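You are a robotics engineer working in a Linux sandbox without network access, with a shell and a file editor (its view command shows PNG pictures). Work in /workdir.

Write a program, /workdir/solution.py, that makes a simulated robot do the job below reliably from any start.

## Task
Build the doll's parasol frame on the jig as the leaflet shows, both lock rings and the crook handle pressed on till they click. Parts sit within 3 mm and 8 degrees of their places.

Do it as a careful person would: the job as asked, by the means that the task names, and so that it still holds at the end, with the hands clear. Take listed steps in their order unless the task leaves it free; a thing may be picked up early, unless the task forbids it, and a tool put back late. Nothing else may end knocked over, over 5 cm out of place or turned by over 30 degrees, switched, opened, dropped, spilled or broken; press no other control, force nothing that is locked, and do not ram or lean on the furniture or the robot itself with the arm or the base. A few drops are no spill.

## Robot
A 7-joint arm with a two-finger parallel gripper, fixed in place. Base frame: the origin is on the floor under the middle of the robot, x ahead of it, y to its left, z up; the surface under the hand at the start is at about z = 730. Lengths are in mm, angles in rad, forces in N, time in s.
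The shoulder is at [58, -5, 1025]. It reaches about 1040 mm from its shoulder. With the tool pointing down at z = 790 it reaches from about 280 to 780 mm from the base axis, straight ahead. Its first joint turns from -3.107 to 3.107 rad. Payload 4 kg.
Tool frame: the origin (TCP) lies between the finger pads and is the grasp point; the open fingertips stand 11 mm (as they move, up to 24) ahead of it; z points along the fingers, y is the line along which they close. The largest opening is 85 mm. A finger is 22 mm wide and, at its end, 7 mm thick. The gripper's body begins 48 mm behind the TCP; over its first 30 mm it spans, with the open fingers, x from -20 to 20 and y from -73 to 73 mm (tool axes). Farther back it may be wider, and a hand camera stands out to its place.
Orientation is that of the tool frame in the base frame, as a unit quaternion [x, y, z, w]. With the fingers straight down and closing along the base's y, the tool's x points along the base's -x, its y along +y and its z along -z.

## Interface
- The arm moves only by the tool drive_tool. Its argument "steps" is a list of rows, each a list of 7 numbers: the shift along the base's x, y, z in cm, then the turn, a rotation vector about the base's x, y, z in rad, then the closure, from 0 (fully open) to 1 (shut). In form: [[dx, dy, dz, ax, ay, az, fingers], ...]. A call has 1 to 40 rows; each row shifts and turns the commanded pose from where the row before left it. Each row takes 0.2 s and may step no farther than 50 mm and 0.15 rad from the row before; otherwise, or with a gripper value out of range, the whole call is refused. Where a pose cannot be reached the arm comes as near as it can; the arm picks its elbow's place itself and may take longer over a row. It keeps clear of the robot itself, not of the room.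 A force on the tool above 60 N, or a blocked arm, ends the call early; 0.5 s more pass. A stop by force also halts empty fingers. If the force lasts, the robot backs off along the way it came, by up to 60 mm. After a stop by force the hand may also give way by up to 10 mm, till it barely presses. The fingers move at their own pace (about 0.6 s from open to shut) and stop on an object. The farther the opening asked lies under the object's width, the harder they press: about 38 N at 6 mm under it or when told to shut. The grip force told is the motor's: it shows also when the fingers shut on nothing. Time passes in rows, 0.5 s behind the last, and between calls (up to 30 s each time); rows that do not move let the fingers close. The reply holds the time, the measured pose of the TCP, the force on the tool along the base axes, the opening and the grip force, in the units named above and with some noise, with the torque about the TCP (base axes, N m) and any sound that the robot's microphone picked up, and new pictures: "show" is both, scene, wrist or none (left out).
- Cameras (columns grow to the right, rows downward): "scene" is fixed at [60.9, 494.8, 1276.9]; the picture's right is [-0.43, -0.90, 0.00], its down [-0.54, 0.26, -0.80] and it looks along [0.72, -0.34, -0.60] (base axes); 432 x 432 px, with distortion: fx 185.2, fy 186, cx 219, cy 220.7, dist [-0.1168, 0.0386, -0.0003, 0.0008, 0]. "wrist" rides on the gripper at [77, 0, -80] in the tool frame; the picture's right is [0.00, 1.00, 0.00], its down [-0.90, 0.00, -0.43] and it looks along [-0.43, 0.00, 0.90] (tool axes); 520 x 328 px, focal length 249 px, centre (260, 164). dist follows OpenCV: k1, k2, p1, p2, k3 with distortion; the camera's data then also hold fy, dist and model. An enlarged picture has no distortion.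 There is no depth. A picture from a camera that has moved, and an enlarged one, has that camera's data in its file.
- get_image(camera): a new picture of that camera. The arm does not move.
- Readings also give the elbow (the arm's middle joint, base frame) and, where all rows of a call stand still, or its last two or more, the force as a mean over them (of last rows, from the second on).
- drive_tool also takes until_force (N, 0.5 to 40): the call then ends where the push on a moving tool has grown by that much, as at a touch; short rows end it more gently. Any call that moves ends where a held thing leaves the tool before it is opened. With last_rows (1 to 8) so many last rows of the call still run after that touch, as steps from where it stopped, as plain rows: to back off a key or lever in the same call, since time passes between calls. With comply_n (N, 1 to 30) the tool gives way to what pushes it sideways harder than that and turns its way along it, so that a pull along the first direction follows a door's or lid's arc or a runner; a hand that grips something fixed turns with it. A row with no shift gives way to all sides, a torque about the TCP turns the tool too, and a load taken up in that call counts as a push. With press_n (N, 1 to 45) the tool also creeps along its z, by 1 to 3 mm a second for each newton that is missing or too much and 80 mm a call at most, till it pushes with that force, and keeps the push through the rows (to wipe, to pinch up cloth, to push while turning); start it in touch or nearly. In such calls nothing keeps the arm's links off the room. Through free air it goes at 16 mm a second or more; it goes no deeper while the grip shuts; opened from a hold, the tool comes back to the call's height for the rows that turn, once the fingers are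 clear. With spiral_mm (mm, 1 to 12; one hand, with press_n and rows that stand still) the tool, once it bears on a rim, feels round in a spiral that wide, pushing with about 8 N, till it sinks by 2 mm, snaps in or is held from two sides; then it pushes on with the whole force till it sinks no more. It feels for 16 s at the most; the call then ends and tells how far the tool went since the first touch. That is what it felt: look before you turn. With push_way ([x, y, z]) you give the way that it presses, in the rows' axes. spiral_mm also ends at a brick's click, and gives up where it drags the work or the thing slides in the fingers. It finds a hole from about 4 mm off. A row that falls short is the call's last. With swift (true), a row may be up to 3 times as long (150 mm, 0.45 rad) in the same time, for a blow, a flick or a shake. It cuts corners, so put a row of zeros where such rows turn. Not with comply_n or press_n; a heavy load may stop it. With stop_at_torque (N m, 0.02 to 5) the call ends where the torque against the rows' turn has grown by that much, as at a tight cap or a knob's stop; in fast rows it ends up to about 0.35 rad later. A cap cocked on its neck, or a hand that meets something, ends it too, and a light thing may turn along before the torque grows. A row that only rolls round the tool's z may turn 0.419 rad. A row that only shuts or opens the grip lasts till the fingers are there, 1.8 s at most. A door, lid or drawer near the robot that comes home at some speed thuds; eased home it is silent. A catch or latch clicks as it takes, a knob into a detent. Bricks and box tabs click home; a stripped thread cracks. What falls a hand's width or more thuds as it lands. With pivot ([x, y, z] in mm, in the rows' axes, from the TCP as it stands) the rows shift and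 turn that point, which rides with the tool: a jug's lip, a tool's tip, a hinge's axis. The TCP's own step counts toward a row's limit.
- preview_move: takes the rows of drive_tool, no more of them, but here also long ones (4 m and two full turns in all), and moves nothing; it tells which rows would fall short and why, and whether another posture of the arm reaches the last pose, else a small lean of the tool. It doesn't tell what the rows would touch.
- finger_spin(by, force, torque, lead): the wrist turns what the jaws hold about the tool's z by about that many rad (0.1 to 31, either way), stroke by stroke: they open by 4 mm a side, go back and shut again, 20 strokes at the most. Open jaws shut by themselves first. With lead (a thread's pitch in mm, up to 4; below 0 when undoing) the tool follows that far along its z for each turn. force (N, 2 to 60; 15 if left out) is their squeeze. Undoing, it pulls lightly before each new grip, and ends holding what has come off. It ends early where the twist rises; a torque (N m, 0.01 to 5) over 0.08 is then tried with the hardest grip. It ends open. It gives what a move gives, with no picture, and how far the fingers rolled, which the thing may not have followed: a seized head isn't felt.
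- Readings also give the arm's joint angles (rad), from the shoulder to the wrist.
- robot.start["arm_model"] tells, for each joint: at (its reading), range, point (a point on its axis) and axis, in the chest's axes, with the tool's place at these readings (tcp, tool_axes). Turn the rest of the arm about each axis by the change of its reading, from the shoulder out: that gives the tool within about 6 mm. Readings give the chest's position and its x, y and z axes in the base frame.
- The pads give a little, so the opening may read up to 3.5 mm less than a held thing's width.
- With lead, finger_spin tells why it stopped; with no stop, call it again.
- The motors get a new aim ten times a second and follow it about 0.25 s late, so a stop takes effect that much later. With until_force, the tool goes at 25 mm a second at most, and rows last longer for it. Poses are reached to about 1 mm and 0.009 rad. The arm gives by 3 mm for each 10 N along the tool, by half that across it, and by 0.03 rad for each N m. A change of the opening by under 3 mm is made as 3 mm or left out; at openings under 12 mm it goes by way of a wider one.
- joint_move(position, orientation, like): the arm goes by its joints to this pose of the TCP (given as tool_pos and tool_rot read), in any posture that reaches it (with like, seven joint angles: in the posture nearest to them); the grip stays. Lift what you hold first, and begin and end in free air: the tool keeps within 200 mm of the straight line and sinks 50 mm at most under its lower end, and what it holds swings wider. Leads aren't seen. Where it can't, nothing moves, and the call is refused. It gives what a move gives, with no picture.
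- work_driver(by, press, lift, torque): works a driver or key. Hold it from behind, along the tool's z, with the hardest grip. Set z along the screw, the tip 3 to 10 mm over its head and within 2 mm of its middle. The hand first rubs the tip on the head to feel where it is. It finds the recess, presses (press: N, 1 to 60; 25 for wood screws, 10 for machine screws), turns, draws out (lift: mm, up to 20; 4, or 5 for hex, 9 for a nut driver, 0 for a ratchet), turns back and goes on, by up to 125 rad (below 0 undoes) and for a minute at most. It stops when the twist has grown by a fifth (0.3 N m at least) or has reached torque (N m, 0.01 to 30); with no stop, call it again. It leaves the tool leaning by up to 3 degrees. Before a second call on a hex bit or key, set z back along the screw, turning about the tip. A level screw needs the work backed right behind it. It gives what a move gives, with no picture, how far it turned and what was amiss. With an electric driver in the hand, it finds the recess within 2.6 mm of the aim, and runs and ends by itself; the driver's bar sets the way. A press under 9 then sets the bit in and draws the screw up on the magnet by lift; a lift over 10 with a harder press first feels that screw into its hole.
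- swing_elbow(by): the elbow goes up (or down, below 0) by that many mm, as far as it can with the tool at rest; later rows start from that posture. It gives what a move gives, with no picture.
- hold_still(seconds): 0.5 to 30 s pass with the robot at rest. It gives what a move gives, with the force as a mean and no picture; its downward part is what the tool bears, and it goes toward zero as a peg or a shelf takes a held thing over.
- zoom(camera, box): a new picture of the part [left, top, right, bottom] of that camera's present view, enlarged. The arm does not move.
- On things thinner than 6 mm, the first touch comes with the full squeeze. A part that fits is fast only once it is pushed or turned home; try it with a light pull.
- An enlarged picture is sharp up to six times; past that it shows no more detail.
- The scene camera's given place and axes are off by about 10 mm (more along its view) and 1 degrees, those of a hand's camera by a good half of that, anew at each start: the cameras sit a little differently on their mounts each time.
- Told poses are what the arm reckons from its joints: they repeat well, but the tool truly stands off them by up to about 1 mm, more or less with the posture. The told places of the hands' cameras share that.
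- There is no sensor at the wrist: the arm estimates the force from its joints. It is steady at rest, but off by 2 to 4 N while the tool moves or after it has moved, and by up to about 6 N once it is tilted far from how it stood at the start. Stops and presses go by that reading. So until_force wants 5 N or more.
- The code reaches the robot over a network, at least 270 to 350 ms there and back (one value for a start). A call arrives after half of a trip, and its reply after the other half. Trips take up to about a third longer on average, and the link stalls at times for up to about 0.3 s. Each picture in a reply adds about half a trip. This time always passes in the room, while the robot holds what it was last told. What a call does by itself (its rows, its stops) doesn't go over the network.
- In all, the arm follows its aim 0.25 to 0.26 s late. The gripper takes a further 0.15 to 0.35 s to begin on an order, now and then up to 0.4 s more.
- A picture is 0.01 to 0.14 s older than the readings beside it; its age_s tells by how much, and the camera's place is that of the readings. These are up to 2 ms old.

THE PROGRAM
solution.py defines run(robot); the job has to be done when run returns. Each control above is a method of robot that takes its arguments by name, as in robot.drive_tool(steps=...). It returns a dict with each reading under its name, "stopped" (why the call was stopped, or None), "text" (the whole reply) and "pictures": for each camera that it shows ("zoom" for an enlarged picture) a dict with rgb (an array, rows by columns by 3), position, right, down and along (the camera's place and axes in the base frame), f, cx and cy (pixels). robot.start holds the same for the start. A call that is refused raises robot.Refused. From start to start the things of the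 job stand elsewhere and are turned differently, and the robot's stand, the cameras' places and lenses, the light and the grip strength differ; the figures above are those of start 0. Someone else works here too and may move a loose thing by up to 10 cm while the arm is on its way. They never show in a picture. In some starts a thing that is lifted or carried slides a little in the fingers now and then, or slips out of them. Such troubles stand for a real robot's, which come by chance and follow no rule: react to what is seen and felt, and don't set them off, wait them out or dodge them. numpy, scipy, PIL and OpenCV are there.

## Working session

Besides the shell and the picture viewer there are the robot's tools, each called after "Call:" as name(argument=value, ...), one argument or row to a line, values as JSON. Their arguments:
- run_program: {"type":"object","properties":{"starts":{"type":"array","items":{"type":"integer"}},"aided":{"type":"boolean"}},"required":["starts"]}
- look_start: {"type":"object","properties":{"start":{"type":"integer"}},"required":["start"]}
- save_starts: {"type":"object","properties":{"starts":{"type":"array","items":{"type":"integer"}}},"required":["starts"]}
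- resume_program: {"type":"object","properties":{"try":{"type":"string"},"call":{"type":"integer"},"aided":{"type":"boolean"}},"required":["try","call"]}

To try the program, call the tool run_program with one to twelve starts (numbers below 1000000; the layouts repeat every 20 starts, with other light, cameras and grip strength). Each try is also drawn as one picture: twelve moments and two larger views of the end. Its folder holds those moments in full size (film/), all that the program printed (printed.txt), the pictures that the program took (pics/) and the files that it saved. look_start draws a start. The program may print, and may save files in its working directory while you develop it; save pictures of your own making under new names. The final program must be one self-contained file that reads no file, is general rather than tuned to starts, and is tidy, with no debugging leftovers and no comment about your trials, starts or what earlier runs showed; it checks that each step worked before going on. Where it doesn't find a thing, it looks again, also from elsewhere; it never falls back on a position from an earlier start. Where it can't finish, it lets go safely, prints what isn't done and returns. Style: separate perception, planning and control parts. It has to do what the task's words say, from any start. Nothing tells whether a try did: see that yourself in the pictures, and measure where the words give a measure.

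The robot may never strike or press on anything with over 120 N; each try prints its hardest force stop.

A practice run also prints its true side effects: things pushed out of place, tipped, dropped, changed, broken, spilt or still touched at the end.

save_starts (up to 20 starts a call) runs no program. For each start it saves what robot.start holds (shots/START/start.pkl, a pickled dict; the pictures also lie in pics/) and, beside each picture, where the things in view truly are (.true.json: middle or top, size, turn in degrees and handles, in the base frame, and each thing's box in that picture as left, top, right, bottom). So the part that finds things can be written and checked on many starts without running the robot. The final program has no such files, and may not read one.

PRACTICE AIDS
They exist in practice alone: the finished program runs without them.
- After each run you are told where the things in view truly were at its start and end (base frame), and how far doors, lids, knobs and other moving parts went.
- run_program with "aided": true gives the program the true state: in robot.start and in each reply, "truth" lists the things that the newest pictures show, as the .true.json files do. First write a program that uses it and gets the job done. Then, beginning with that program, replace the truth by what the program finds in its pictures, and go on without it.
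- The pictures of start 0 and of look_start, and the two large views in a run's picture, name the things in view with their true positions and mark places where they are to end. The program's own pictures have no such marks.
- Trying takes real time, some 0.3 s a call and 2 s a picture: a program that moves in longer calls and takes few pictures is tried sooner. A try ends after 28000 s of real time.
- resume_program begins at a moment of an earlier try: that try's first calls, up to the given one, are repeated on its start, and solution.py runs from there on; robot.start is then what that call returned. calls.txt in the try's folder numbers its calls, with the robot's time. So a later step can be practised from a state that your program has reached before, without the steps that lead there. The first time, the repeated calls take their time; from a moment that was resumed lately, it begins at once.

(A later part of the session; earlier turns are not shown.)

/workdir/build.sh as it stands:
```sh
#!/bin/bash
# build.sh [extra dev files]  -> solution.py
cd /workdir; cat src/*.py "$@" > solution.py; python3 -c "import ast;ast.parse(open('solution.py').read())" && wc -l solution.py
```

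```bash
cd /workdir && ./build.sh; cat dev/ev.sh; W=170 dev/ev.sh 069_start289 | head -90
```

```text
2893 solution.py
#!/bin/bash
# ev.sh run from to : key events with line numbers
grep -n "PRINT\|=====\|locate\|polish\|forget\|>> take\|>> release\|lower ended\|let_go\|DROP\|push\|overview\|recheck\|set_down\|Traceback\|held thing\|False" runs/$1/log.txt | awk -F: -v a=${2:-0} -v b=${3:-99999} '$1>=a && $1<=b' | sed 's/  */ /g; s/\[ /[/g; s/>> advance =========//; s/>> //; s/Setback: //; s/cpu [0-9.]* //; s/\. / /g; s/\.\]/]/g; s/-0 /0 /g' | grep -v "^[0-9]*:!!.*Setback\|^[0-9]*:!! [a-z_]*: [a-z]" | cut -c1-${W:-135}
1:overview 
42:fit6 locate notch FOUND mid [441.91 -72.4 754.52] up [0 0 1] | 0.86/0.64/0 0.86/0.64/0* 0.86/0.63/0 0.86/0.63/0 0.86/0.63/0 0.86/0.63/0
45:fit7 polish notch FOUND mid [441.94 -72.41 754.47] up [0 0 1] moved 0 | 0.93/0.66 rival 0.53/9 0.53/9
51:fit8 locate runner FOUND mid [442.05 -235.18 752.1 ] up [0 0 1] | 0.99/0.65/0* 0.66/0.43/10 0.65/0.40/7 0.63/0.31/8 0.63/0.32/8 0.62/0.29/11
54:fit9 polish runner FOUND mid [442.11 -235.13 752.22] up [0 0 1] moved 0 | 0.98/0.64 rival 0.69/6 0.69/6
62:fit10 locate tip cup FOUND mid [372.9 -147.22 737.3 ] up [0.01 0 1 ] | 0.89/0.59/0* 0.89/0.59/0 0.89/0.59/0 0.89/0.59/0 0.89/0.59/0 0.89/0.59/0
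65:fit11 polish tip cup FOUND mid [372.9 -147.18 737.28] up [0 0 1] moved 0 | 0.93/0.63 rival 0.66/33
66:= 0 notch
67:take notch at [442 -72 754] up [0 0 1] w 21.0 at [7 0 42] z [-0.62 0 -0.79] cost 1.8 waycost 0.3
84:<< lower ended 0.3 False
85:release at [552 170 764] up [0 0 1] tool z [0.54 -0.31 -0.78]
92:= 1 rib
93:take rib at [506 -52 760] up [0 0 1] w 5.0 at [145 0 23] z [-0.14 0 -0.99] cost 4.2 waycost 0.8
98:fit15 take rib False d [0.06 4.97 -0.11 -0.02 -0.02 -3.41] | 0.12 0.13 0.12 0.15 0.11
99:forget rib [506 -53 760]
101:PRINT the rib isn't where it was
119:recheck 
124:fit24 polish rib none mid [511.5 -87.53 752.06] up [0 -0.98 -0.18] moved 21 | 0.23/0.11 rival 0.19/5 0.18/4
125:forget rib [506 -86 760]
127:recheck 
132:fit26 polish rib none mid [515.85 -120.33 766.88] up [0.07 -0.67 0.74] moved 163 | 0.14/0.11 rival 0.14/7 0.13/5
133:forget rib [505 -120 760]
135:recheck 
140:fit28 polish rib none mid [513.33 -157.09 755.51] up [-0.15 0.67 0.73] moved 19 | 0.21/0.18 rival 0.20/5 0.20/4
141:forget rib [505 -154 760]
143:recheck 
148:fit30 polish rib none mid [482.58 -183.54 762.41] up [-0.03 0.52 0.86] moved 25 | 0.31/0.29 rival 0.31/4 0.31/17
149:forget rib [505 -188 760]
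151:recheck 
156:fit32 polish rib none mid [482.26 -218.37 756.19] up [-0.04 -0.53 -0.85] moved 176 | 0.28/0.27 rival 0.27/3 0.27/4
157:forget rib [505 -222 760]
159:recheck 
164:fit34 polish stretcher none mid [617.5 -53.23 757.89] up [0.03 0.53 -0.85] moved 115 | 0.12/0.07 rival 0.11/4 0.11/4
165:forget stretcher [643 -52 755]
167:recheck 
172:fit36 polish stretcher none mid [614.36 -81.7 751.26] up [-0.06 0.3 0.95] moved 118 | 0.13/0.08 rival 0.13/5 0.13/3
173:forget stretcher [643 -86 755]
175:recheck 
180:fit38 polish stretcher none mid [672.21 -126.87 750.66] up [-0.01 0.52 0.85] moved 31 | 0.12/0.06 rival 0.11/8 0.11/8
181:forget stretcher [643 -120 755]
183:recheck 
188:fit40 polish stretcher none mid [618.8 -183.37 763.53] up [0.06 0.51 -0.86] moved 114 | 0.36/0.30 rival 0.34/9 0.34/10
189:forget stretcher [643 -188 755]
191:recheck 
196:fit42 polish stretcher none mid [622.47 -219.06 756.76] up [0 0.84 -0.54] moved 110 | 0.30/0.24 rival 0.30/5 0.29/11
197:forget stretcher [643 -222 755]
204:fit44 locate rib none mid [541.46 -31.68 739.82] up [0 -0.47 -0.89] | 0.72/0.58/0 0.70/0.56/6 0.57/0.44/18 0.47/0.34/14 0.47/0.44/9 0.47/0.36/19
210:fit45 locate rib FOUND mid [399.62 -110.43 740.73] up [0 0.47 0.88] | 0.96/0.81/20 0.71/0.64/19 0.71/0.58/18 0.69/0.56/18 0.63/0.50/11 0.62/0.55/0*
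213:fit46 polish rib none mid [407.27 -129.86 739.16] up [0 0.85 -0.52] moved 172 | 0.87/0.70 rival 0.87/5 0.86/4
219:fit47 locate rib FOUND mid [587.46 -27.29 741 ] up [0 0.67 0.74] | 0.81/0.66/21 0.80/0.61/19 0.75/0.62/20 0.69/0.56/0* 0.63/0.51/4 0.57/0.45/5
222:fit48 polish rib none mid [609.67 -33.58 739.89] up [0.02 0.72 -0.69] moved 175 | 0.71/0.56 rival 0.63/8 0.59/28
228:fit49 locate rib none mid [499.22 -95.95 788.2 ] up [0.72 0.65 0.25] | 0.25/0.11/0 0.23/0.08/22 0.23/0.11/7 0.23/0.10/2 0.22/0.10/25 0.21/0.09/8
234:fit50 locate rib none mid [534.37 -19.55 758.85] up [-0.38 -0.5 -0.78] | 0.47/0.40/0 0.42/0.37/17 0.41/0.36/17 0.41/0.34/17 0.39/0.33/6 0.39/0.34/17
240:fit51 locate rib none mid [527.53 -21 758.51] up [-0.37 -0.49 -0.79] | 0.45/0.39/0 0.39/0.34/2 0.38/0.32/18 0.37/0.33/4 0.37/0.32/17 0.37/0.31/16
246:fit52 locate rib none mid [535.19 -19.41 758.87] up [0.38 0.5 -0.78] | 0.48/0.41/0 0.45/0.37/18 0.45/0.38/18 0.45/0.37/18 0.42/0.36/1 0.42/0.35/17
252:fit53 locate rib none mid [506.56 -29.13 739.53] up [0 0.34 -0.94] | 0.69/0.56/0 0.68/0.54/11 0.61/0.47/7 0.55/0.42/19 0.54/0.42/15 0.54/0.37/17
258:fit54 locate rib FOUND mid [399.51 -114.18 740.91] up [0 -0.47 0.88] | 0.81/0.68/17 0.76/0.61/22 0.76/0.61/22 0.74/0.69/19 0.71/0.58/11 0.68/0.55/12
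261:fit55 polish rib none mid [402.54 -126.22 739.15] up [0 -0.23 -0.97] moved 21 | 0.82/0.68 rival 0.79/14 0.74/9
267:fit56 locate rib none mid [512.57 358.2 827.3 ] up [0.69 -0.55 0.47] | 0.38/0.34/0 0.38/0.34/1 0.36/0.26/158 0.35/0.31/157 0.33/0.27/155 0.30/0.23/158
275:fit57 locate rib none mid [551.14 -11.56 783.2 ] up [0.63 -0.21 0.75] | 0.24/0.07/0 0.23/0.09/6 0.22/0.07/157 0.20/0.07/153 0.18/0.07/153 0.17/0.07/161
281:fit58 locate rib none mid [510.08 -89.59 789.35] up [-0.72 0.08 0.68] | 0.21/0.11/0 0.21/0.10/25 0.21/0.09/18 0.20/0.12/13 0.20/0.08/16 0.18/0.10/23
289:fit59 locate stretcher none mid [678.54 104.46 774.76] up [0.95 0.17 0.27] | 0.26/0.20/0 0.23/0.21/90 0.21/0.19/102 0.20/0.18/90 0.20/0.18/14 0.19/0.17/92
295:fit60 locate stretcher none mid [500.49 8.15 781.06] up [0.34 0.52 -0.78] | 0.49/0.47/0 0.47/0.45/90 0.44/0.42/91 0.42/0.40/90 0.40/0.37/91 0.37/0.35/90
301:fit61 locate stretcher FOUND mid [408.02 138.68 738.66] up [0 0.88 0.48] | 0.77/0.74/0* 0.61/0.57/9 0.60/0.57/7 0.60/0.57/91 0.59/0.56/6 0.59/0.56/90
304:fit62 polish stretcher FOUND mid [407.79 155.97 738.48] up [0 -0.87 0.48] moved 106 | 0.88/0.82 rival 0.82/3 0.82/5
310:fit63 locate stretcher FOUND mid [451.76 61.92 739.45] up [0 0.88 -0.48] | 0.76/0.73/0* 0.75/0.72/1 0.74/0.71/1 0.73/0.59/7 0.61/0.58/7 0.56/0.53/2
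313:fit64 polish stretcher none mid [465.73 53.63 738.8 ] up [0 0.87 -0.5 ] moved 16 | 0.59/0.57 rival 0.55/18 0.55/105
319:fit65 locate stretcher none mid [540.27 195.32 775.55] up [0.51 0.86 0 ] | 0.12/0.07/0 0.12/0.07/6 0.12/0.07/12 0.11/0.09/8 0.11/0.06/12 0.11/0.06/8
333:fit66 locate stretcher none mid [668.97 91.13 777.08] up [0.93 0 0.37] | 0.32/0.26/0 0.27/0.21/6 0.24/0.22/90 0.22/0.20/91 0.21/0.19/96 0.18/0.16/95
344:fit67 locate stretcher FOUND mid [599.3 32.71 737.38] up [0 0.88 0.48] | 0.90/0.75/0* 0.78/0.76/2 0.61/0.58/7 0.54/0.51/8 0.47/0.45/5 0.46/0.43/91
347:fit68 polish stretcher FOUND mid [609.57 39.87 736.29] up [0 0.87 0.49] moved 13 | 0.92/0.77 rival 0.92/93 0.92/10
358:fit69 locate stretcher none mid [504.78 7.03 779.95] up [-0.33 0.53 0.78] | 0.47/0.45/0 0.46/0.44/9 0.42/0.40/91 0.42/0.40/2 0.41/0.39/90 0.40/0.38/3
370:fit70 locate stretcher FOUND mid [494.73 12 779.41] up [-0.32 0.78 -0.53] | 0.51/0.49/0* 0.51/0.49/11 0.47/0.46/90 0.46/0.44/3 0.42/0.40/3 0.41/0.39/8
376:fit71 polish stretcher none mid [470.07 21.43 786.53] up [-0.26 0.82 -0.51] moved 28 | 0.44/0.39 rival 0.44/4 0.44/4
377:overview 
396:fit72 locate rib none mid [521.18 -18.43 789.94] up [-0.78 0.47 -0.4 ] | 0.24/0.10/0 0.18/0.13/20 0.17/0.13/24 0.17/0.10/14 0.17/0.12/9 0.14/0.13/9
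405:fit73 locate rib FOUND mid [600.44 520.98 760.06] up [0 0 1] | 0.99/0.70/0* 0.95/0.68/154 0.77/0.53/154 0.76/0.53/154 0.73/0.47/154 0.72/0.46/14
409:fit74 polish rib FOUND mid [600.52 521 760.07] up [0 0 1] moved 0 | 0.97/0.69 rival 0.92/154 0.92/154
415:fit75 locate rib FOUND mid [601.9 487.09 759.66] up [0 0 1] | 1.04/0.76/0* 1.04/0.76/0 1.00/0.73/154 0.83/0.57/2 0.83/0.57/23 0.79/0.54/154
418:fit76 polish rib FOUND mid [601.91 487.11 759.63] up [0 0 1] moved 0 | 1.00/0.73 rival 0.95/154 0.95/154
426:fit77 locate rib FOUND mid [597.17 588.93 759.6 ] up [0 0 1] | 0.96/0.74/0* 0.91/0.71/153 0.82/0.63/24 0.76/0.57/154 0.69/0.46/154 0.61/0.40/153
430:fit78 polish rib FOUND mid [597.21 588.93 759.6 ] up [0 0 1] moved 0 | 0.92/0.74 rival 0.88/154 0.88/154
437:fit79 locate rib FOUND mid [598.82 554.98 759.76] up [0 0 1] | 0.93/0.70/0* 0.88/0.68/154 0.75/0.55/23 0.74/0.54/154 0.70/0.50/154 0.66/0.44/9
441:fit80 polish rib FOUND mid [598.98 554.97 759.75] up [0 0.01 1 ] moved 0 | 0.92/0.69 rival 0.87/154 0.86/154
447:fit81 locate rib FOUND mid [603.4 453.15 760.46] up [0 0 1] | 1.01/0.76/0* 1.01/0.76/0 0.97/0.73/154 0.90/0.66/24 0.79/0.55/23 0.79/0.55/2
450:fit82 polish rib FOUND mid [603.36 453.26 760.36] up [0 -0.01 1 ] moved 0 | 0.95/0.67 rival 0.91/154 0.91/154
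457:fit83 locate rib FOUND mid [604.97 419.12 759.86] up [0 0 1] | 0.94/0.77/0* 0.94/0.77/0 0.89/0.73/154 0.76/0.63/154 0.66/0.53/154 0.63/0.50/14
460:fit84 polish rib FOUND mid [604.96 419.15 759.82] up [0 0 1] moved 0 | 0.91/0.73 rival 0.85/154 0.85/154
466:fit85 locate stretcher FOUND mid [466.69 412.78 755.01] up [0 -0.01 1 ] | 0.96/0.68/0* 0.96/0.68/0 0.96/0.67/0 0.90/0.64/6 0.88/0.61/7 0.87/0.63/89
469:fit86 polish stretcher FOUND mid [466.59 412.83 754.96] up [0 0.02 1 ] moved 0 | 0.99/0.68 rival 0.91/7 0.90/7
```

```bash
cd /workdir && sed -n '1,40p' runs/069_start289/log.txt | cut -c1-230; echo ======; sed -n '1,40p' runs/069_start291/log.txt | cut -c1-230 | grep -v '^  #'; W=150 dev/ev.sh 069_start291 | head -22
```

```text
>> overview 
  #1 3.9s drive_tool15 up112  pos [-166.7  513.1 1150. ] F [-0.8  1.7 -0.3] w 85.1  
  pic1 #2 zoom 1.0 view-aim [ 0.38 -0.48  0.3 ] q [ 1.64  0.68 -0.36  0.67 -0.21  1.81  1.49]
  #3 6.8s drive_tool7 up-0  pos [  66.6  536.  1150.5] F [-0.4  1.5 -1.4] w 85.1  
  pic2 #4 zoom 1.0 view-aim [0.43 0.12 0.54] q [ 1.2   0.58 -0.26  0.83 -0.3   1.74  1.55]
  #5 9.8s drive_tool7 up-0  pos [ 286.6  457.1 1150. ] F [-1.7  1.4 -0.9] w 85.1  
  pic3 #6 zoom 1.0 view-aim [ 0.53 -0.45  0.03] q [ 0.78  0.5  -0.14  0.96 -0.38  1.72  1.63]
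  #7 12.8s drive_tool7 up-0  pos [ 452.5  293.8 1150.2] F [ 0.4  0.9 -0.6] w 85.1  
  pic4 #8 zoom 1.0 view-aim [ 0.05 -0.03 -0.13] q [ 0.39  0.46  0.03  1.02 -0.45  1.74  1.72]
  #9 15.8s drive_tool7 up0  pos [ 535.3   75.2 1150.2] F [-0.4  1.1 -1.4] w 85.1  
  pic5 #10 zoom 1.0 view-aim [ 1.16  0.63 -0.  ] q [-0.01  0.45  0.19  1.04 -0.51  1.79  1.82]
  #11 18.8s drive_tool7 up0  pos [ 515.9 -158.4 1149.9] F [ 0.1  3.2 -1.7] w 85.1  
  pic6 #12 zoom 1.0 view-aim [-0.11  0.04 -0.05] q [-0.41  0.48  0.36  1.01 -0.58  1.84  1.91]
  #13 21.6s drive_tool7 up0  pos [ 400.3 -362.1 1150.9] F [ 0.   3.2 -1.4] w 85.1  
  pic7 #14 zoom 1.0 view-aim [ 0.08 -0.13  0.36] q [-0.84  0.55  0.5   0.92 -0.66  1.92  1.97]
fit1 calibrate jig 0.69 d [-4.56 -2.06  0.    0.    0.    0.06]
  lens [ 0.65 -2.36  8.15 -0.43 -0.31 -0.08] told [ 0.18  0.27  0.12 -0.08 -0.01 -0.  ]
  #15 30.1s drive_tool21 up-4  pos [551.6 151.5 955.8] F [ 1.1  1.  -0.3] w 85.1  
  pic8 #16 zoom 1.0 view-aim [ 0.43 -0.4  -0.1 ] q [ 0.47  0.6   0.69  1.54 -0.81  1.3  -1.14]
  #17 33.2s drive_tool8 up81  pos [ 581.8  141.2 1037.3] F [-1.2  2.4 -1.1] w 85.1  
  pic9 #18 zoom 1.2 view-aim [0.61 0.02 0.54] q [ 0.39  0.72  0.56  0.93 -0.52  1.76 -0.74]
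  #19 37.6s drive_tool14 up-3  pos [554.2 175.  949.1] F [-1.6  1.1  0.4] w 85.1  
  pic10 #20 zoom 1.0 view-aim [-0.21  0.25  0.47] q [ 0.53  0.84  0.3   0.96 -0.07  1.67  0.5 ]
  #21 41.7s drive_tool12 up5  pos [536.7 196.  954.7] F [-0.4  1.3  1.6] w 85.1  
  pic11 #22 zoom 1.0 view-aim [-0.51 -0.07  0.5 ] q [0.75 0.6  0.13 1.45 0.44 1.19 1.27]
fit2 calibrate jig 0.62 d [-0.64 -0.38  0.    0.    0.   -0.09]
  lens [ 0.58 -2.53  7.26 -0.44 -0.46  0.03] told [ 0.18  0.1  -0.04 -0.08 -0.04  0.02]
fit3 measure body 0.77 d [1.24 3.72 0.   0.   0.   0.08]
  #23 47.1s drive_tool18 up15  pos [ 531.7 -114.6  970.1] F [-0.6  0.8 -0.3] w 85.1  
  pic12 #24 zoom 1.5 view-aim [ 0.15 -0.76  0.17] q [ 0.11  0.46  0.55  1.57 -0.29  1.12  0.5 ]
  best measure body 0.67 d [ -0.34  -0.7    0.     0.     0.   179.91] | 0.31 0.67
fit4 measure body 0.42 d [ 1.81 -1.6   0.    0.    0.    0.17]
  #25 49.8s drive_tool3 up-0  pos [ 537.1 -136.5  969. ] F [-0.2  1.4 -0.3] w 85.1  
  pic13 #26 zoom 1.5 view-aim [-0.18 -0.07 -0.38] q [ 0.06  0.49  0.55  1.53 -0.31  1.14  0.55]
  best measure body 0.12 d [  1.02  -0.53   0.     0.     0.   179.82] | 0.12 0.12
fit5 survey leaflet 0.86 d [-6.94 -4.09  0.    0.    0.    1.29]
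>> identify notch [[440.0, -75.0, 755.0]]
  #27 55.2s drive_tool6 up-10  pos [420.3 -75.4 864.1] F [ 0.6  1.6 -0.5] w 85.1  
  pic14 #28 zoom 2.2 view-aim [-0.12 -0.28  0.32] q [ 0.2   0.49  0.54  1.95 -0.27  0.88  0.49]
  #29 59.7s drive_tool14 up2  pos [439.8 -74.4 865. ] F [ 0.2  1.6 -0.7] w 85.1  
======
>> overview 
  pic1 #2 zoom 1.0 view-aim [ 0.03 -0.09 -0.23] q [ 1.55  0.72 -0.65  0.67 -0.02  1.78  1.41]
  pic2 #4 zoom 1.0 view-aim [ 0.17 -0.01  0.05] q [ 1.07  0.63 -0.59  0.82 -0.1   1.73  1.44]
  pic3 #6 zoom 1.0 view-aim [ 0.35  0.34 -0.06] q [ 0.62  0.55 -0.48  0.94 -0.2   1.69  1.52]
  pic4 #8 zoom 1.0 view-aim [-0.05  1.27 -0.69] q [ 0.18  0.49 -0.37  1.01 -0.27  1.7   1.59]
  pic5 #10 zoom 1.0 view-aim [-0.02  0.29  0.89] q [-0.22  0.46 -0.19  1.03 -0.35  1.73  1.71]
  pic6 #12 zoom 1.0 view-aim [ 0.22 -0.19 -0.75] q [-0.62  0.48 -0.05  1.   -0.41  1.78  1.79]
  pic7 #14 zoom 1.0 view-aim [ 0.16 -0.44  0.21] q [-1.03  0.53  0.09  0.91 -0.47  1.85  1.85]
fit1 calibrate jig 0.77 d [-0.93 -4.23  0.    0.    0.    0.09]
  lens [-3.05  1.19  5.24 -0.08 -0.03 -0.43] told [ 0.45  0.24 -0.1  -0.11 -0.02 -0.11]
  pic8 #16 zoom 1.0 view-aim [1.02 0.35 0.89] q [ 0.65  0.52 -0.28  1.59 -0.33  0.93 -1.74]
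  pic9 #18 zoom 1.2 view-aim [-0.03  0.32 -0.08] q [ 0.78  0.77 -0.38  0.81  0.04  1.71 -1.06]
  pic10 #20 zoom 1.0 view-aim [ 0.59 -0.45 -0.56] q [ 0.94  0.95 -0.54  0.81  0.42  1.79 -0.02]
  pic11 #22 zoom 1.0 view-aim [ 0.36 -0.64  0.65] q [ 1.02  0.74 -0.75  1.39  0.94  1.47  0.96]
fit2 calibrate jig 0.72 d [ 0.67 -0.14  0.    0.    0.    0.11]
  lens [-3.35  2.38  4.87  0.06  0.03 -0.5 ] told [ 0.4   0.09 -0.23 -0.06  0.   -0.09]
fit3 measure body 0.86 d [ 1.81 -0.24  0.    0.    0.    0.17]
  pic12 #24 zoom 1.5 view-aim [ 0.51 -0.54 -0.21] q [ 0.23  0.53 -0.48  1.46  0.25  1.14  0.04]
  best measure body 0.73 d [  -0.52    0.22    0.      0.      0.   -179.96] | 0.33 0.73
fit4 measure body 0.55 d [  2.1  -10.25   0.     0.     0.     0.08]
  pic13 #26 zoom 1.4 view-aim [ 0.24  0.08 -0.24] q [ 0.37  0.53 -0.28  1.42  0.2   1.15 -0.69]
  best measure body 0.12 d [ -0.29  -0.9    0.     0.     0.   179.97] | 0.11 0.12
fit5 survey leaflet 0.87 d [-5.3  -5.41  0.    0.    0.    1.56]
>> identify notch [[455.0, 75.0, 741.0]]
  pic14 #28 zoom 2.3 view-aim [0.24 0.4  0.28] q [-0.01  0.53 -0.27  1.89  0.14  0.84 -0.33]
1:overview 
42:fit6 locate notch FOUND mid [455.04 74.21 742.05] up [0 0 1] | 1.14/0.80/0* 1.12/0.80/0 0.99/0.66/1 0.66/0.36/8 0.65/0.34/10 0.60/0.30/44
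45:fit7 polish notch FOUND mid [454.99 74.08 742.22] up [0 0 1] moved 0 | 1.07/0.77 rival 0.60/43 0.59/7
51:fit8 locate runner FOUND mid [575.59 176.66 752.2 ] up [0 0 1] | 0.99/0.65/0* 0.99/0.65/0 0.69/0.36/9 0.69/0.44/9 0.67/0.36/10 0.59/0.27/11
54:fit9 polish runner FOUND mid [575.59 176.66 752.24] up [0 0 1] moved 0 | 1.05/0.70 rival 0.78/10 0.77/10
60:fit10 locate tip cup FOUND mid [598.79 248.11 748.6 ] up [0 -0.01 1 ] | 1.07/0.78/0* 1.07/0.77/0 1.07/0.77/0 1.07/0.77/0 1.07/0.77/0 1.05/0.77/0
63:fit11 polish tip cup FOUND mid [598.8 248.1 748.72] up [0 -0.01 1 ] moved 0 | 1.07/0.78 rival 0.71/34
64:= 0 notch
65:take notch at [455 74 742] up [0 0 1] w 21.0 at [7 0 42] z [-0.62 0 -0.79] cost 1.8 waycost 0.2
82:<< lower ended 0.1 False
83:release at [306 476 764] up [0 0 1] tool z [-0.44 0.43 -0.79]
90:= 1 rib
91:take rib at [431 285 760] up [0 0 1] w 5.0 at [145 0 23] z [-0.14 0 -0.99] cost 4.2 waycost 0.5
95:fit15 take rib False d [4.8 4.69 -0.12 -0.04 0.01 -2.16] | 0.10 0.13 0.09 0.13 0.09
96:forget rib [429 280 760]
98:PRINT the rib isn't where it was
116:recheck 
121:fit24 polish rib none mid [465.49 280.31 752.78] up [0.05 0.45 -0.89] moved 32 | 0.16/0.10 rival 0.16/13 0.16/8
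122:forget rib [455 261 760]
124:recheck 
129:fit26 polish rib none mid [484.53 238.91 760.05] up [0.05 -0.53 -0.85] moved 17 | 0.12/0.11 rival 0.12/10 0.12/5
130:forget rib [479 237 760]
```

```bash
cd /workdir && wc -l src/*; sed -n '1,140p' src/55_scout.py
```

```text
   288 src/00_geometry.py
   425 src/10_models.py
   270 src/20_fitting.py
   352 src/30_finding.py
   372 src/40_motion.py
   305 src/45_handling.py
   129 src/50_arm.py
   297 src/55_scout.py
   455 src/60_job.py
  2893 total


# ======================================================================================
# Control: looking round
# ======================================================================================

KIT = {NOTCH: 1, RUNNER: 1, CUP: 1, RING: 2, SLEEVE: 1, COLLAR: 1, CROOK: 1, RIB: 6, STRETCHER: 6}
LOCAL_SLACK = (0.5, 0.5, 0.3, 0, 0, 0)
WORKSPACE = (np.array([300.0, 200.0]), 850, 5)


class Scout:
    """Moves the hand's camera about, and keeps what is known of the things."""

    def __init__(self, arm):
        self.arm = arm
        self.fixtures, self.parts = {}, []
        self.chart, self.overviews = None, 0
        self.done, self.last_seen, self.barren = {}, None, []

    @property
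    def held(self):
        return next((part for part in self.parts if part.in_hand), None)

    @property
    def jig(self):
        return self.fixtures[JIG]

    def things(self, without=None):
        return [body for body in [*self.fixtures.values(), *self.parts] if body is not without and not body.in_hand]

    def carried(self):
        opening = self.arm.opening if self.held else max(self.arm.opening, self.arm.asked_opening)
        return hand_bodies(opening) + [self.held] * (self.held is not None)

    def relax(self):
        """Gets the arm a little way out of an awkward posture."""
        paths = relaxing(self.arm.aim, self.arm.joints, Obstacles(self.things()), self.carried())
        self.arm.drive(next(filter(self.arm.can_drive, paths), []))

    def reach(self, work):
        """Goes round all known things to the first of these tool poses, in a posture fit for them all.
        Tells whether there was a way."""
        arm, obstacles, may_swap = self.arm, Obstacles(self.things()), True
        for allowed, rise, relax in ((130, 0, False), (30, 0, False), (30, 60, False), (30, 0, True)):
            if relax or arm.cramped:
                self.relax()
            clear = way_out(arm.aim, obstacles, self.carried())
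            clear = raised(clear, rise * (clear[2, 3] < TABLE_Z + 300))
            if clear[2, 3] > arm.aim[2, 3] + 1:
                arm.move(clear, 10)
            arm.centre_elbow(allowed)
            route = RoutePlanner(arm.aim, arm.joints, work, obstacles, self.carried(), self.chart).best(may_swap)
            if route and arm.follow(route):
                return True
            may_swap = route is None or rise > 0
        return False

    def travel(self, work):
        if not self.reach(work):
            raise Setback("there is no free route")

    def look(self, points, distance, elevation, side=None, avoid=(), margin=6.0):
        """Goes to see the points from a free viewpoint."""
        points = np.atleast_2d(points)
        middle, obstacles = (points.min(0) + points.max(0)) / 2, Obstacles(self.things())
        for _ in range(3):
            pose = plan_view(middle, distance, elevation, obstacles, self.arm.joints, self.carried(), side, avoid)
            if pose is None:
                break
            if self.reach([pose]):
                return self.arm.picture(points, margin)
            avoid = [*avoid, bearing(apply(pose, NOMINAL_MOUNT[:3, 3]) - middle)]
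        raise Setback("there is no free viewpoint")

    def look_round(self, points, distance, elevations, margin, shunned=()):
        """Views of the points from different sides, and if possible not from the shunned ones."""
        views, middle = [], np.atleast_2d(points).mean(0)
        for elevation in elevations:
            taken = [bearing(view.eye - middle) for view in views]
            views.append(self.look(points, distance, elevation * DEG, avoid=[*taken, *shunned], margin=margin))
        return views

    def overview(self):
        """Charts the table from a fan of high viewpoints, each time from other ones."""
        if not self.held:
            self.arm.ask_opening(MAX_OPENING)
        wider, radius = 12 * (self.overviews % 4), (540, 470, 570)[self.overviews % 3]
        self.overviews += 1
        sides = np.arange(-42 - wider, 110 + wider, 25) * DEG
        if self.chart is not None and JIG in self.fixtures:
            table = self.chart.places[self.chart.table > 0]
            sides = [side for side in sides if norm(table - 600 * heading(side)[:2]).min() < 60]
        if bearing(self.arm.aim[:3, 3]) > np.mean(sides):
            sides = sides[::-1]
        views = []
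        for side in sides:
            place = radius * heading(side) + (TABLE_Z + 420) * UP
            if self.reach([shift(*place) @ tool_axes(side + np.pi / 2, -25 * DEG)]):
                views.append(self.arm.picture())
        if not views:
            raise Setback("there is no free route")
        self.arm.lens.balance(views)
        self.chart = Chart(views, *WORKSPACE)

    def survey(self):
        """Finds the fixtures and all parts."""
        for attempt in range(4):
            self.overview()
            matches = [(fixture, *self.chart.find_fixture(fixture)) for fixture in FIXTURES]
            found = {fixture: Body(fixture.shape, pose) for fixture, score, pose in matches if score > FIXTURE_SCORE}
            if len(found) == len(FIXTURES) or (attempt and {JIG, BOARD, RACK} <= set(found)):
                break
        else:
            raise Impasse("the jig, the board or the rack is nowhere to be seen")
        self.fixtures, self.parts = found, []
        views = self.calibrate()
        for fixture in (BOARD, RACK):
            views.append(self.measure(fixture))
            self.parts += [Part(kind.shape, found[fixture].pose @ place, kind=kind) for kind, place in fixture.holds]
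        if LEAFLET in found:
            found[LEAFLET].slack = (12, 20, 0, 0, 0, 0.04)
            fit(self.chart.views, [found[LEAFLET]], reach=10)
        self.jig.pose = nearest_sixth(self.jig.pose, found[BOARD].pose)
        self.chart = Chart(self.chart.views + views, *WORKSPACE)
        self.search(self.chart, 2)
        for _ in range(2):
            self.find_missing()

    def calibrate(self):
        """Finds the jig's exact pose, and how the camera truly sits on the hand."""
        self.jig.slack, lens_slack = (6, 6, 0, 0, 0, 0.04), [6, 6, 10, 0.012, 0.012, 0.012]
        fit(self.chart.views, [self.jig], reach=7, lens_slack=lens_slack, wobble=0.4)
        centre = apply(self.jig.pose, [0, 0, 110])
        views = [self.look(centre, distance, elevation * DEG, bearing(centre) + turned, margin=200)
                 for turned, distance, elevation in ((-2, 200, 52), (-0.9, 290, 62), (0.4, 190, 72), (1.9, 200, 48))]
        fit(views, [self.jig], reach=10, lens_slack=lens_slack, wobble=0.4)
        if self.jig.score < FIXTURE_SCORE:
            raise Setback("the jig doesn't look as it should")
        return views
```

```bash
cd /workdir && sed -n '140,297p' src/55_scout.py
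```

```text
        return views

    def measure(self, fixture):
        """Finds the exact pose of the board or the rack, and which way round it stands with its load of parts."""
        body = self.fixtures[fixture]
        slab = Body(Shape().prism(fixture.patch, 0, fixture.level), body.pose, (6, 6, 0, 0, 0, 0.04))
        fit(self.chart.views, [slab], self.things(body), 6)
        loaded = Body(Shape().add(fixture.shape, np.eye(4)), slab.pose, (2, 2, 0, 0, 0, 0.01))
        for kind, place in fixture.holds:
            loaded.shape.add(kind.shape, place)
        view = self.look(apply(slab.pose, fixture.patch), 330, 80 * DEG, margin=50)
        best_fit([view], loaded, [slab.pose, slab.pose @ turn_z(np.pi)], self.things(body), 4)
        body.pose = loaded.pose
        return view

    def jig_in(self, chart):
        """The jig's pose as a chart shows it, turned as little as may be from its known one."""
        return nearest_sixth(chart.find_fixture(JIG)[1], self.jig.pose)

    def track_jig(self):
        """Looks at the jig and follows it, with all that is on it, if it has been pushed.
        Returns views that are lined up with it."""
        views = self.look_round(apply(self.jig.pose, [0, 0, 50]), 250, (68, 68), 150)
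        others = [*self.things(self.jig), *filter(None, [self.held])]
        seen = Body(JIG.shape, self.jig.pose, (5, 5, 0, 0, 0, 0.04))
        fit(views, [seen], others, 8, wobble=0.3)
        if seen.score < FIXTURE_SCORE:
            seen.pose = self.jig_in(Chart(views, self.jig.pose[:3, 3], 330, 4))
            fit(views, [seen], others, 8, wobble=0.3)
        if seen.score < FIXTURE_SCORE:
            self.overview()
            seen.pose = self.jig_in(self.chart)
            views = self.look_round(apply(seen.pose, [0, 0, 50]), 280, (68, 68), 150)
            fit(views, [seen], others, 8, wobble=0.3)
        if seen.score < FIXTURE_SCORE:
            raise Setback("the jig isn't to be seen")
        if np.max(np.divide(gap(seen.pose, self.jig.pose), (1.1, 0.008))) > 1:
            motion = seen.pose @ inverse(self.jig.pose)
            for body in (self.jig, *self.done.values()):
                body.pose = motion @ body.pose
        fit(views, [Body(JIG.shape, self.jig.pose)], others, 3, wobble=0.7)
        return views

    def track_slab(self, slab, views):
        """Follows the board or the rack if these views show that it has been pushed."""
        others, known = self.things(slab), Body(slab.shape, slab.pose, LOCAL_SLACK)
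        fit(views, [known], others, 2)
        if 0 < known.score < FIXTURE_SCORE:
            seen = Body(slab.shape, slab.pose, (6, 6, 0, 0, 0, 0.05))
            starts = [slab.pose @ shift(x, y) for x, y in itertools.product((0, -14, 14), repeat=2)]
            best_fit(views, seen, starts, others, 8)
            if seen.score > max(FIXTURE_SCORE, known.score + 0.1) and seen.evidence > 3:
                slab.pose = seen.pose

    def missing(self):
        known = [part.kind for part in self.parts]
        return [kind for kind, count in KIT.items() for _ in range(count - known.count(kind))]

    def forget(self, part):
        self.last_seen = apply(self.arm.pose @ part.pose if part.in_hand else part.pose, part.kind.middle)
        self.parts.remove(part)
        self.barren = []
        self.done = {step: other for step, other in self.done.items() if other is not part}

    def find_missing(self, near=None):
        """Finds the parts whose places aren't known: first round a given place, then all over the table."""
        if near is not None and self.missing():
            near = np.r_[near[:2], TABLE_Z + 30]
            views = self.look_round(near, 270, (70, 66, 66), 300)
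            for fixture in (BOARD, RACK):
                self.track_slab(self.fixtures[fixture], views)
            self.review(views)
            self.search(Chart(views, near, 260, 3), 2, near)
        if self.missing():
            self.overview()
            self.search(self.chart, min(self.overviews, 4), near)

    def search(self, chart, tries, near=None):
        """Looks closely at the places where the chart shows the colours of missing parts:
        first those near a given place, last those that have been looked at in vain."""
        def promise(kind, score, place):
            doubts = sum(other is kind and norm((spot - place)[:2]) < 40 for other, spot in self.barren)
            doubts += kind is RING and norm((self.jig.pose[:3, 3] - place)[:2]) < 60  # The jig's middle is white, too.
            return score * 0.5 ** doubts / (1 if near is None else 1 + (norm((place - near)[:2]) / 400) ** 2)

        for kind in self.missing():
            known = self.parts + [body for fixture, body in self.fixtures.items() if fixture is LEAFLET]
            clues = [clues_in(view, kind, known, self.chart.table_in(view)) for view in chart.views]
            for _, place in sorted(chart.spots(kind, clues), key=lambda spot: -promise(kind, *spot))[:tries]:
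                points = find_bar(kind, chart.views, clues, place) if isinstance(kind, Rod) else place[None]
                if self.identify(kind, points):
                    break
                self.barren.append((kind, place))

    def look_closely(self, kind, points, margin, count, earlier=()):
        """Close views of a part at these points (its middle, or a rod's ends), from other sides than earlier ones."""
        shunned = [bearing(view.eye - points.mean(0)) for view in earlier]
        if isinstance(kind, Rod):
            shunned += [bearing(points[0] - points[1]), bearing(points[1] - points[0])]
            return self.look_round(points, 150 + 0.6 * kind.radius, (60, 60)[:count], margin, shunned)
        return self.look_round(points, 150 + 1.5 * kind.radius, (70, 60)[-count:], 1.3 * kind.radius + margin, shunned)

    def identify(self, kind, points):
        """Looks closely at these points; if such a part lies there, it is added to the known ones."""
        try:
            views = self.look_closely(kind, points, 22, 2)
            part = locate(kind, views, points.mean(0), self.things())
            if part:
                views += self.look_closely(kind, apply(part.pose, kind.marks), 16, 1, views)
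                part = polish(part, views, self.things())
        except Setback:
            return False
        return self.admit(part)

    def admit(self, part):
        """Adds a part that has been seen to the known ones, unless it is one of them."""
        if part is None or any(other.kind is part.kind and apart(part.kind, part.pose, other.pose) < 3
                               for other in self.parts):
            return False
        self.parts.append(replace(part, stray=True))
        return True

    def unsecured(self):
        """The parts that a knock may shift: the loose ones, and the rods that no lock ring holds yet."""
        rings = sum(step.kind is RING for step in self.done)
        return [part for part in self.parts if part not in self.done.values() or part.kind in (RIB, STRETCHER)[rings:]]

    def shows(self, views, part, pose):
        """Whether the views show the part in this pose. Also gives the pose in which it fits them best."""
        kind = part.kind
        slack = slack_for(kind, (1, 1, 1.5, 0.02, 0.6 / kind.radius, 1.2 / kind.radius))
        seen = Part(part.shape, pose, slack, kind=kind)
        worth = judge(seen, views, self.things(part), 2)
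        return worth > kind.agreement and apart(kind, seen.pose, pose) < 3.5, seen.pose

    def review(self, views):
        """Looks closely at the unsecured parts that these views don't show where they are thought to be."""
        for part in self.unsecured():
            points = apply(part.pose, part.kind.paint[0][1])
            good = [view for view in views if view.scale_at(part.middle) > 0.7
                    and np.mean(view.frames(view.project(points)) & ~view.hidden(points, self.things(part))) > 0.6]
            if good and not self.shows(good, part, part.pose)[0]:
                self.recheck(part)

    def examine(self, part, likely):
        """The part as close views show it at or near its pose, if they do.
        A likely pose is kept unless they speak against it."""
        views = self.look_closely(part.kind, apply(part.pose, part.kind.marks), 16, 2)
        return part if likely and self.shows(views, part, part.pose)[0] else polish(part, views, self.things(part))

    def recheck(self, part):
        """Tells whether close views show a part in its known pose. If not, it is taken for loose or for missing."""
        seen = self.examine(part, part in self.done.values())
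        if seen and apart(part.kind, seen.pose, part.pose) < 3.5:
            return True
        self.forget(part)
        self.admit(seen)
        return False
```

```bash
cd /workdir && sed -n '1,150p' src/30_finding.py; grep -n -B1 -A6 'FIXTURES\b' src/10_models.py | head -70
```

```text
# ======================================================================================
# Perception: finding things
# ======================================================================================

LEVEL_STEP = 7.0
COLOUR_WEIGHT = 0.35
FIXTURE_SCORE = 0.45


class Chart:
    """A square of the table as the views show it, redrawn as from straight above in cells."""

    def __init__(self, views, middle, half, cell):
        self.views, self.cell = views, cell
        steps = np.arange(-int(half / cell), int(half / cell)) * cell
        self.places = np.stack(np.meshgrid(steps, steps), -1) + middle[:2]
        self.masks = [view.uncovered() for view in views]
        self.slopes = functools.cache(self._slopes)

    def mapping(self, view, height, finer=1):
        """The homography from the cells at this height, each split so many times, to the view's pixels."""
        size = self.cell / finer
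        x, y = self.places[0, 0] - (self.cell - size) / 2
        cells = [[size, 0, x], [0, size, y], [0, 0, TABLE_Z + height], [0, 0, 1]]
        return view.matrix @ inverse(view.camera)[:3] @ cells

    def warped(self, view, image, height, finer=1):
        size = finer * len(self.places)
        return cv2.warpPerspective(image, self.mapping(view, height, finer), (size, size),
                                   flags=cv2.INTER_LINEAR | cv2.WARP_INVERSE_MAP)

    def blurred(self, view, image, share):
        """The view's image, blurred over this share of a cell."""
        scale = view.focal / (view.eye[2] - TABLE_Z)
        return cv2.GaussianBlur(image, (0, 0), max(share * self.cell * scale, 0.3))

    def mean(self, masked_images, heights, quorum):
        """For the cells at each height, the mean of the views' images; it fades where under a quorum shows them."""
        total = 0
        for view, (image, mask) in zip(self.views, masked_images):
            both = self.blurred(view, np.dstack([image * mask, mask]), 0.35)
            total = total + np.array([self.warped(view, both, height) for height in heights])
        return total[..., 0] / np.maximum(total[..., 1], quorum)

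    def colours(self, colour, height):
        images = [view.likeness(colour) for view in self.views]
        return self.mean(zip(images, self.masks), [height], 0.5)[0]

    def _slopes(self, level):
        """For eight directions, how well an edge across that direction shows in each cell at this level."""
        total = 0
        for view, mask in zip(self.views, self.masks):
            tone = self.warped(view, self.blurred(view, view.tone, 0.3), level * LEVEL_STEP, 2)
            shown = cv2.erode(self.warped(view, mask, level * LEVEL_STEP), np.ones((5, 5)))
            dx, dy = cv2.Scharr(tone, -1, 1, 0) / 32, cv2.Scharr(tone, -1, 0, 1) / 32
            xx, yy, xy = (dx * dx).sum(2), (dy * dy).sum(2), (dx * dy).sum(2)
            strength, angle = (xx + yy) / (xx + yy + 0.25 ** 2), 0.5 * np.arctan2(2 * xy, xx - yy)
            fine = [strength * np.cos(angle - k * np.pi / 8) ** 8 for k in range(8)]
            maps = np.array([cv2.resize(each, shown.shape, interpolation=cv2.INTER_AREA) for each in fine], np.float32)
            total = total + (maps - maps.mean(0)) * shown / len(self.views)
        return total

    def footprint(self, points, grown=0.0):
        """The cells that the convex outline of these points covers."""
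        mask = np.zeros(self.places.shape[:2], np.uint8)
        outline = cv2.convexHull(np.round(16 * (points[:, :2] - self.places[0, 0]) / self.cell).astype(np.int32))
        cv2.fillConvexPoly(mask, outline, 1, shift=4)
        if grown:
            cv2.polylines(mask, [outline], True, 1, 2 * round(grown / self.cell), shift=4)
        return mask

    def find_fixture(self, fixture):
        """The score and the pose with which the fixture's patch best covers its colour, with table top around it."""
        colours = self.colours(fixture.colour, fixture.level) - self.colours(TABLE_TOP, fixture.level)
        stencil, matches = Chart([], np.zeros(2), norm(fixture.patch).max() + 40, self.cell), []
        for yaw in np.arange(0, 2 * np.pi / fixture.turns, 2.5 * DEG):
            patch, whole = apply(turn_z(yaw), fixture.patch), apply(turn_z(yaw), fixture.shape.corners)
            inside = stencil.footprint(patch)
            around = stencil.footprint(patch, 20) & ~inside & ~stencil.footprint(whole)
            kernel = inside / inside.sum() - around / around.sum()
            score = cv2.filter2D(colours, -1, kernel, borderType=cv2.BORDER_CONSTANT)
            matches.append((score.max() / 2, level_pose([*self.places.reshape(-1, 2)[score.argmax()], TABLE_Z], yaw)))
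        return max(matches, key=lambda match: match[0])

    def table(self):
        """The cells of the table top, with all that stands on it."""
        bare = cv2.morphologyEx((self.colours(TABLE_TOP, 0) > 0.6).astype(np.uint8), cv2.MORPH_OPEN, np.ones((3, 3)))
        _, labels, stats, _ = cv2.connectedComponentsWithStats(bare)
        large = np.flatnonzero(stats[1:, cv2.CC_STAT_AREA] * self.cell ** 2 > 100 ** 2) + 1
        return cv2.erode(self.footprint(self.places[np.isin(labels, large)]) if len(large) else bare, np.ones((3, 3)))

    def read(self, values, points):
        """Values that are given for the cells, at these points."""
        return map_coordinates(values, ((points[:, :2] - self.places[0, 0]) / self.cell).T[::-1], order=1)

    def inland(self, points):
        """How far these points are from the table's edge."""
        return self.read(self._edge_distances, points) * self.cell

    def _edge_distances(self):
        return cv2.distanceTransform(self.table, cv2.DIST_L2, 5)

    def table_in(self, view):
        """The view's pixels that look onto the table."""
        return cv2.warpPerspective(self.table.astype(np.float32), self.mapping(view, 0), tuple(view.size))

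    def spots(self, kind, clues):
        """The likeliest places of a part, with their scores, by the clues in each view."""
        heights = np.arange(4, 100 if isinstance(kind, Rod) else STICK_TOP + 20, LEVEL_STEP)
        size = min(kind.radius / 2, 12) / self.cell
        blobs = np.array([cv2.GaussianBlur(layer, (0, 0), size) - cv2.GaussianBlur(layer, (0, 0), 3 * size)
                          for layer in self.mean(clues, heights, 1.8)]) * (1 - heights[:, None, None] / 700)
        spots = []
        while len(spots) < 8 and blobs.max() > 0.015:
            level, row, column = np.unravel_index(blobs.argmax(), blobs.shape)
            place = np.r_[self.places[row, column], TABLE_Z + heights[level]]
            spots.append((blobs.max(), place))
            for layer, height in zip(blobs, heights):
                for view in self.views:
                    along = place + (view.eye - place) * (height - heights[level]) / (view.eye[2] - place[2])
                    cell = np.round((along[:2] - self.places[0, 0]) / self.cell).astype(int)
                    cv2.circle(layer, tuple(cell.tolist()), round((kind.radius + 15) / self.cell), 0, -1)
        return spots

    def scan(self, shape, pose, yaws, count):
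        """For each yaw, the score and pose of the best match of a shape that lies as in the pose, anywhere."""
        points, angles = edges_from_above(shape, pose, count)
        levels = np.round((points[:, 2] - TABLE_Z) / LEVEL_STEP).astype(int)
        reach = int(norm(points[:, :2]).max() / self.cell) + 2
        size = len(self.places) - 2 * reach
        matches = []
        for yaw in yaws:
            cells = np.round(apply(turn_z(yaw), points)[:, :2] / self.cell).astype(int) + reach
            ways = np.round((angles + yaw) * 8 / np.pi).astype(int) % 8
            total = np.zeros((size, size), np.float32)
            for (x, y), way, level in zip(cells, ways, levels):
                total += self.slopes(level)[way, y:y + size, x:x + size]
            y, x = np.unravel_index(total.argmax(), total.shape)
            matches.append((total[y, x] / len(points), shift(*self.places[y + reach, x + reach]) @ turn_z(yaw) @ pose))
        return matches


def edges_from_above(shape, pose, count):
    """So many points on the edges that show from above, and the bearings of the edges' normals."""
    eye = apply(inverse(pose), pose[:3, 3] + 1e4 * UP)
    edges = shape.outline(eye)
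424-               + [(STRETCHER, shift(-132, lane, 24.9)) for lane in LANES])
425:FIXTURES = (JIG, BOARD, RACK, LEAFLET)
```

```bash
cd /workdir && sed -n '385,425p' src/10_models.py; grep -n -A14 'def likeness\|def balance' src/20_fitting.py; grep -n -A22 '^def best_fit' src/*.py | cut -d- -f3- | head -40; grep -n 'pickle.dump' dev/hooks.py | cut -c1-700; cat dev/vs.py | head -50
```

```text
COLLAR = Kind("collar", tube_shape(8.95, 11, 2.2, 3.3, 1.05), RED,
              round_grips(17.8, 1.2, 8.8) + side_grips(17.8, 5.5, LYING, 4), turns=0, flip_height=11, agreement=0.6)
CROOK = Kind("crook handle", crook_shape(), BROWN, crook_grips(), agreement=0.6, pushes=CROOK_PUSHES)
RIB = Rod("rib", rib_shape(), BAMBOO, agreement=0.72, tip=148.7, section=(5, 7.7),
          holds=(50, 44, 22, 100, 120, 141), leans=(8, 4, 0, -12, -22, -32, -42), brass=PIN_ENDS + CLIP_WINGS)
STRETCHER = Rod("stretcher", rod_shape(-3, 86.2, 1.95, 2.9, 1.8), RED, flip_height=0, agreement=0.72, tip=86.2,
                section=(3.9, 5.8), holds=(47, 43, 39, 20, 62, 79), leans=(-20, -25, -15, -32, 0, 12), brass=PIN_ENDS)


@dataclass(eq=False)
class Part(Body):
    kind: Kind = None
    stray: bool = False

    @property
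    def middle(self):
        return apply(self.pose, self.kind.middle)


@dataclass(eq=False)
class Fixture:
    """A thing that stands on the table: the level and the outline of its coloured patch, how many times that
    outline repeats in a turn, and the parts that the fixture holds at first."""
    name: str
    shape: Shape
    colour: tuple
    level: float
    patch: np.ndarray
    turns: int
    holds: list = field(default_factory=list)


JIG = Fixture("jig", jig_shape(), BLUE, 16, circle(165, 0, 6), 6)
LEAFLET = Fixture("leaflet", leaflet_shape(), WHITE, 0, np.c_[rectangle(15, 210) + [15, 0], np.zeros(4)], 1)
BOARD = Fixture("board", board_shape(), WOOD, SLAB_TOP, np.c_[rectangle(85, 145), np.zeros(4)], 2,
                [(RING, shift(-42, -35, 18)), (RING, shift(42, -35, 18)), (SLEEVE, shift(-42, 35, 12)),
                 (COLLAR, shift(-42, 105, 16)), (CROOK, shift(29.8, 105, 12.4) @ turn_y(3.7 * DEG))])
RACK = Fixture("rack", rack_shape(), WOOD, SLAB_TOP, np.c_[rectangle(150, 107.5), np.zeros(4)], 2,
               [(RIB, shift(-25, lane, 25.85)) for lane in LANES]
               + [(STRETCHER, shift(-132, lane, 24.9)) for lane in LANES])
FIXTURES = (JIG, BOARD, RACK, LEAFLET)
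30:    def balance(self, views):
31-        """Takes the green table top in these views as the measure of all colours."""
32-        places = np.reshape([view.on_table(pixel_grid(view.size, 40)) for view in views], (-1, 3))
33-        tones = np.reshape([cv2.resize(view.logs, (40, 40), interpolation=cv2.INTER_AREA) for view in views], (-1, 3))
34-        brightness, red, blue = tones.T
35-        warmth, pinkness = red - blue, red + blue + 2 * TABLE_CAST
36-        green = (brightness > 4) & (tones[:, 1:].max(1) < 0.02) & (np.abs(pinkness) < 0.14)
37-        if not green.any():
38-            raise Setback("the table isn't to be seen")
39-        green = np.all([np.abs(values - np.median(values[green])) < most
40-                        for values, most in ((brightness, 0.6), (warmth, 0.18), (pinkness, 0.08))], 0)
41-        self.table_places, self.table_tones = places[green], tones[green]
42-
43-    def tones_at(self, places):
44-        """The table top's tones round these places; the light's strength and cast differ from place to place."""
--
100:    def likeness(self, colour):
101-        """How well each pixel has the colour, from 0 to 1.
102-        Where the red is burnt out, warm colours look yellower and paler."""
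103-        if colour not in self._likeness:
104-            (brightness, hue, chroma), (shades, hues, chromas) = self.tint, colour
105-            burnt = self.rgb[..., 0] > 248
106-            offs = (np.maximum(shades[0] - brightness, brightness - shades[1]) / 0.15,
107-                    (np.abs(wrap(hue - np.mean(hues) * DEG + 0.25 * burnt)) - np.ptp(hues) * DEG / 2 - 0.25 * burnt)
108-                    * chroma / (0.008 + 0.015 * chroma),
109-                    np.maximum(chromas[0] - chroma * (1 + 0.5 * burnt), chroma - chromas[1]) / (0.02 + 0.05 * chroma))
110-            self._likeness[colour] = np.exp(-0.5 * sum(np.maximum(off, 0) ** 2 for off in offs)).astype(np.float32)
111-        return self._likeness[colour]
112-
113-    def uncovered(self, bodies=()):
114-        """The pixels that look well down, past the fingers and the given bodies."""
src/20_fitting.py:262:def best_fit(views, body, poses, others, reach):
    """Fits the body from each of the poses, and leaves it at the one with the most evidence."""
    others = [other for other in others if other is not body]
    guesses = [Body(body.shape, pose, body.slack, body.in_hand) for pose in poses]
    for guess in guesses:
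        fit(views, [guess], others, reach)
    best = max(guesses, key=lambda guess: guess.evidence)
    body.pose, body.score, body.evidence = best.pose, best.score, best.evidence
    return guesses
96:    pickle.dump(dict(png=cv2.imencode('.png', v.rgb)[1], f=v.focal, cx=v.centre[0], cy=v.centre[1], position=cam[:3, 3], right=cam[:3, 0], down=cam[:3, 1], along=cam[:3, 2], width=self.opening, lens=(L.pose, np.median(L.told_places, 0), None), state=state, call=self.robot.n, truth=self.robot.truth, grip=B.grip and (B.grip.pose, B.grip.width, B.grip.play), asked=self.asked_opening), open('v%03d.pkl' % _npic[0], 'wb'))
import sys; sys.path.insert(0,'/workdir/dev')
import pickle,cv2,glob,numpy as np
from sheet import sheet
# vs.py ncol scale files...
n=int(sys.argv[1]); sc=float(sys.argv[2]); fs=sys.argv[3:]
ims=[]
for f in fs:
    im=cv2.imdecode(pickle.load(open(f,'rb'))['png'],1)[...,::-1] if f.endswith('.pkl') else cv2.imread(f)
    if sc!=1: im=cv2.resize(im,None,fx=sc,fy=sc,interpolation=cv2.INTER_AREA if sc<1 else cv2.INTER_CUBIC)
    ims.append(im)
sheet(ims,n,'/workdir/dev/s.png',['/'.join(f.split('/')[-2:]).split('.')[0].replace('_start','.') for f in fs])
```

```bash
cd /workdir && for f in runs/*/log.txt; do s=$(grep -E 'fit[0-9]+ measure|best measure' $f | head -4 | sed -E 's/.*body ([0-9.]+) d.*/\1/' | tr '\n' ' '); [ -n "$s" ] && echo "$(dirname $f | cut -d/ -f2) $s"; done | awk '{print}' | sort -k5,5n | awk 'NR<=25 || NR%25==0' | column -c 200; echo; for f in runs/*/log.txt; do grep -c 'best measure' $f; done | awk '$1>0' | wc -l
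```

```text
119bash: column: command not found
```

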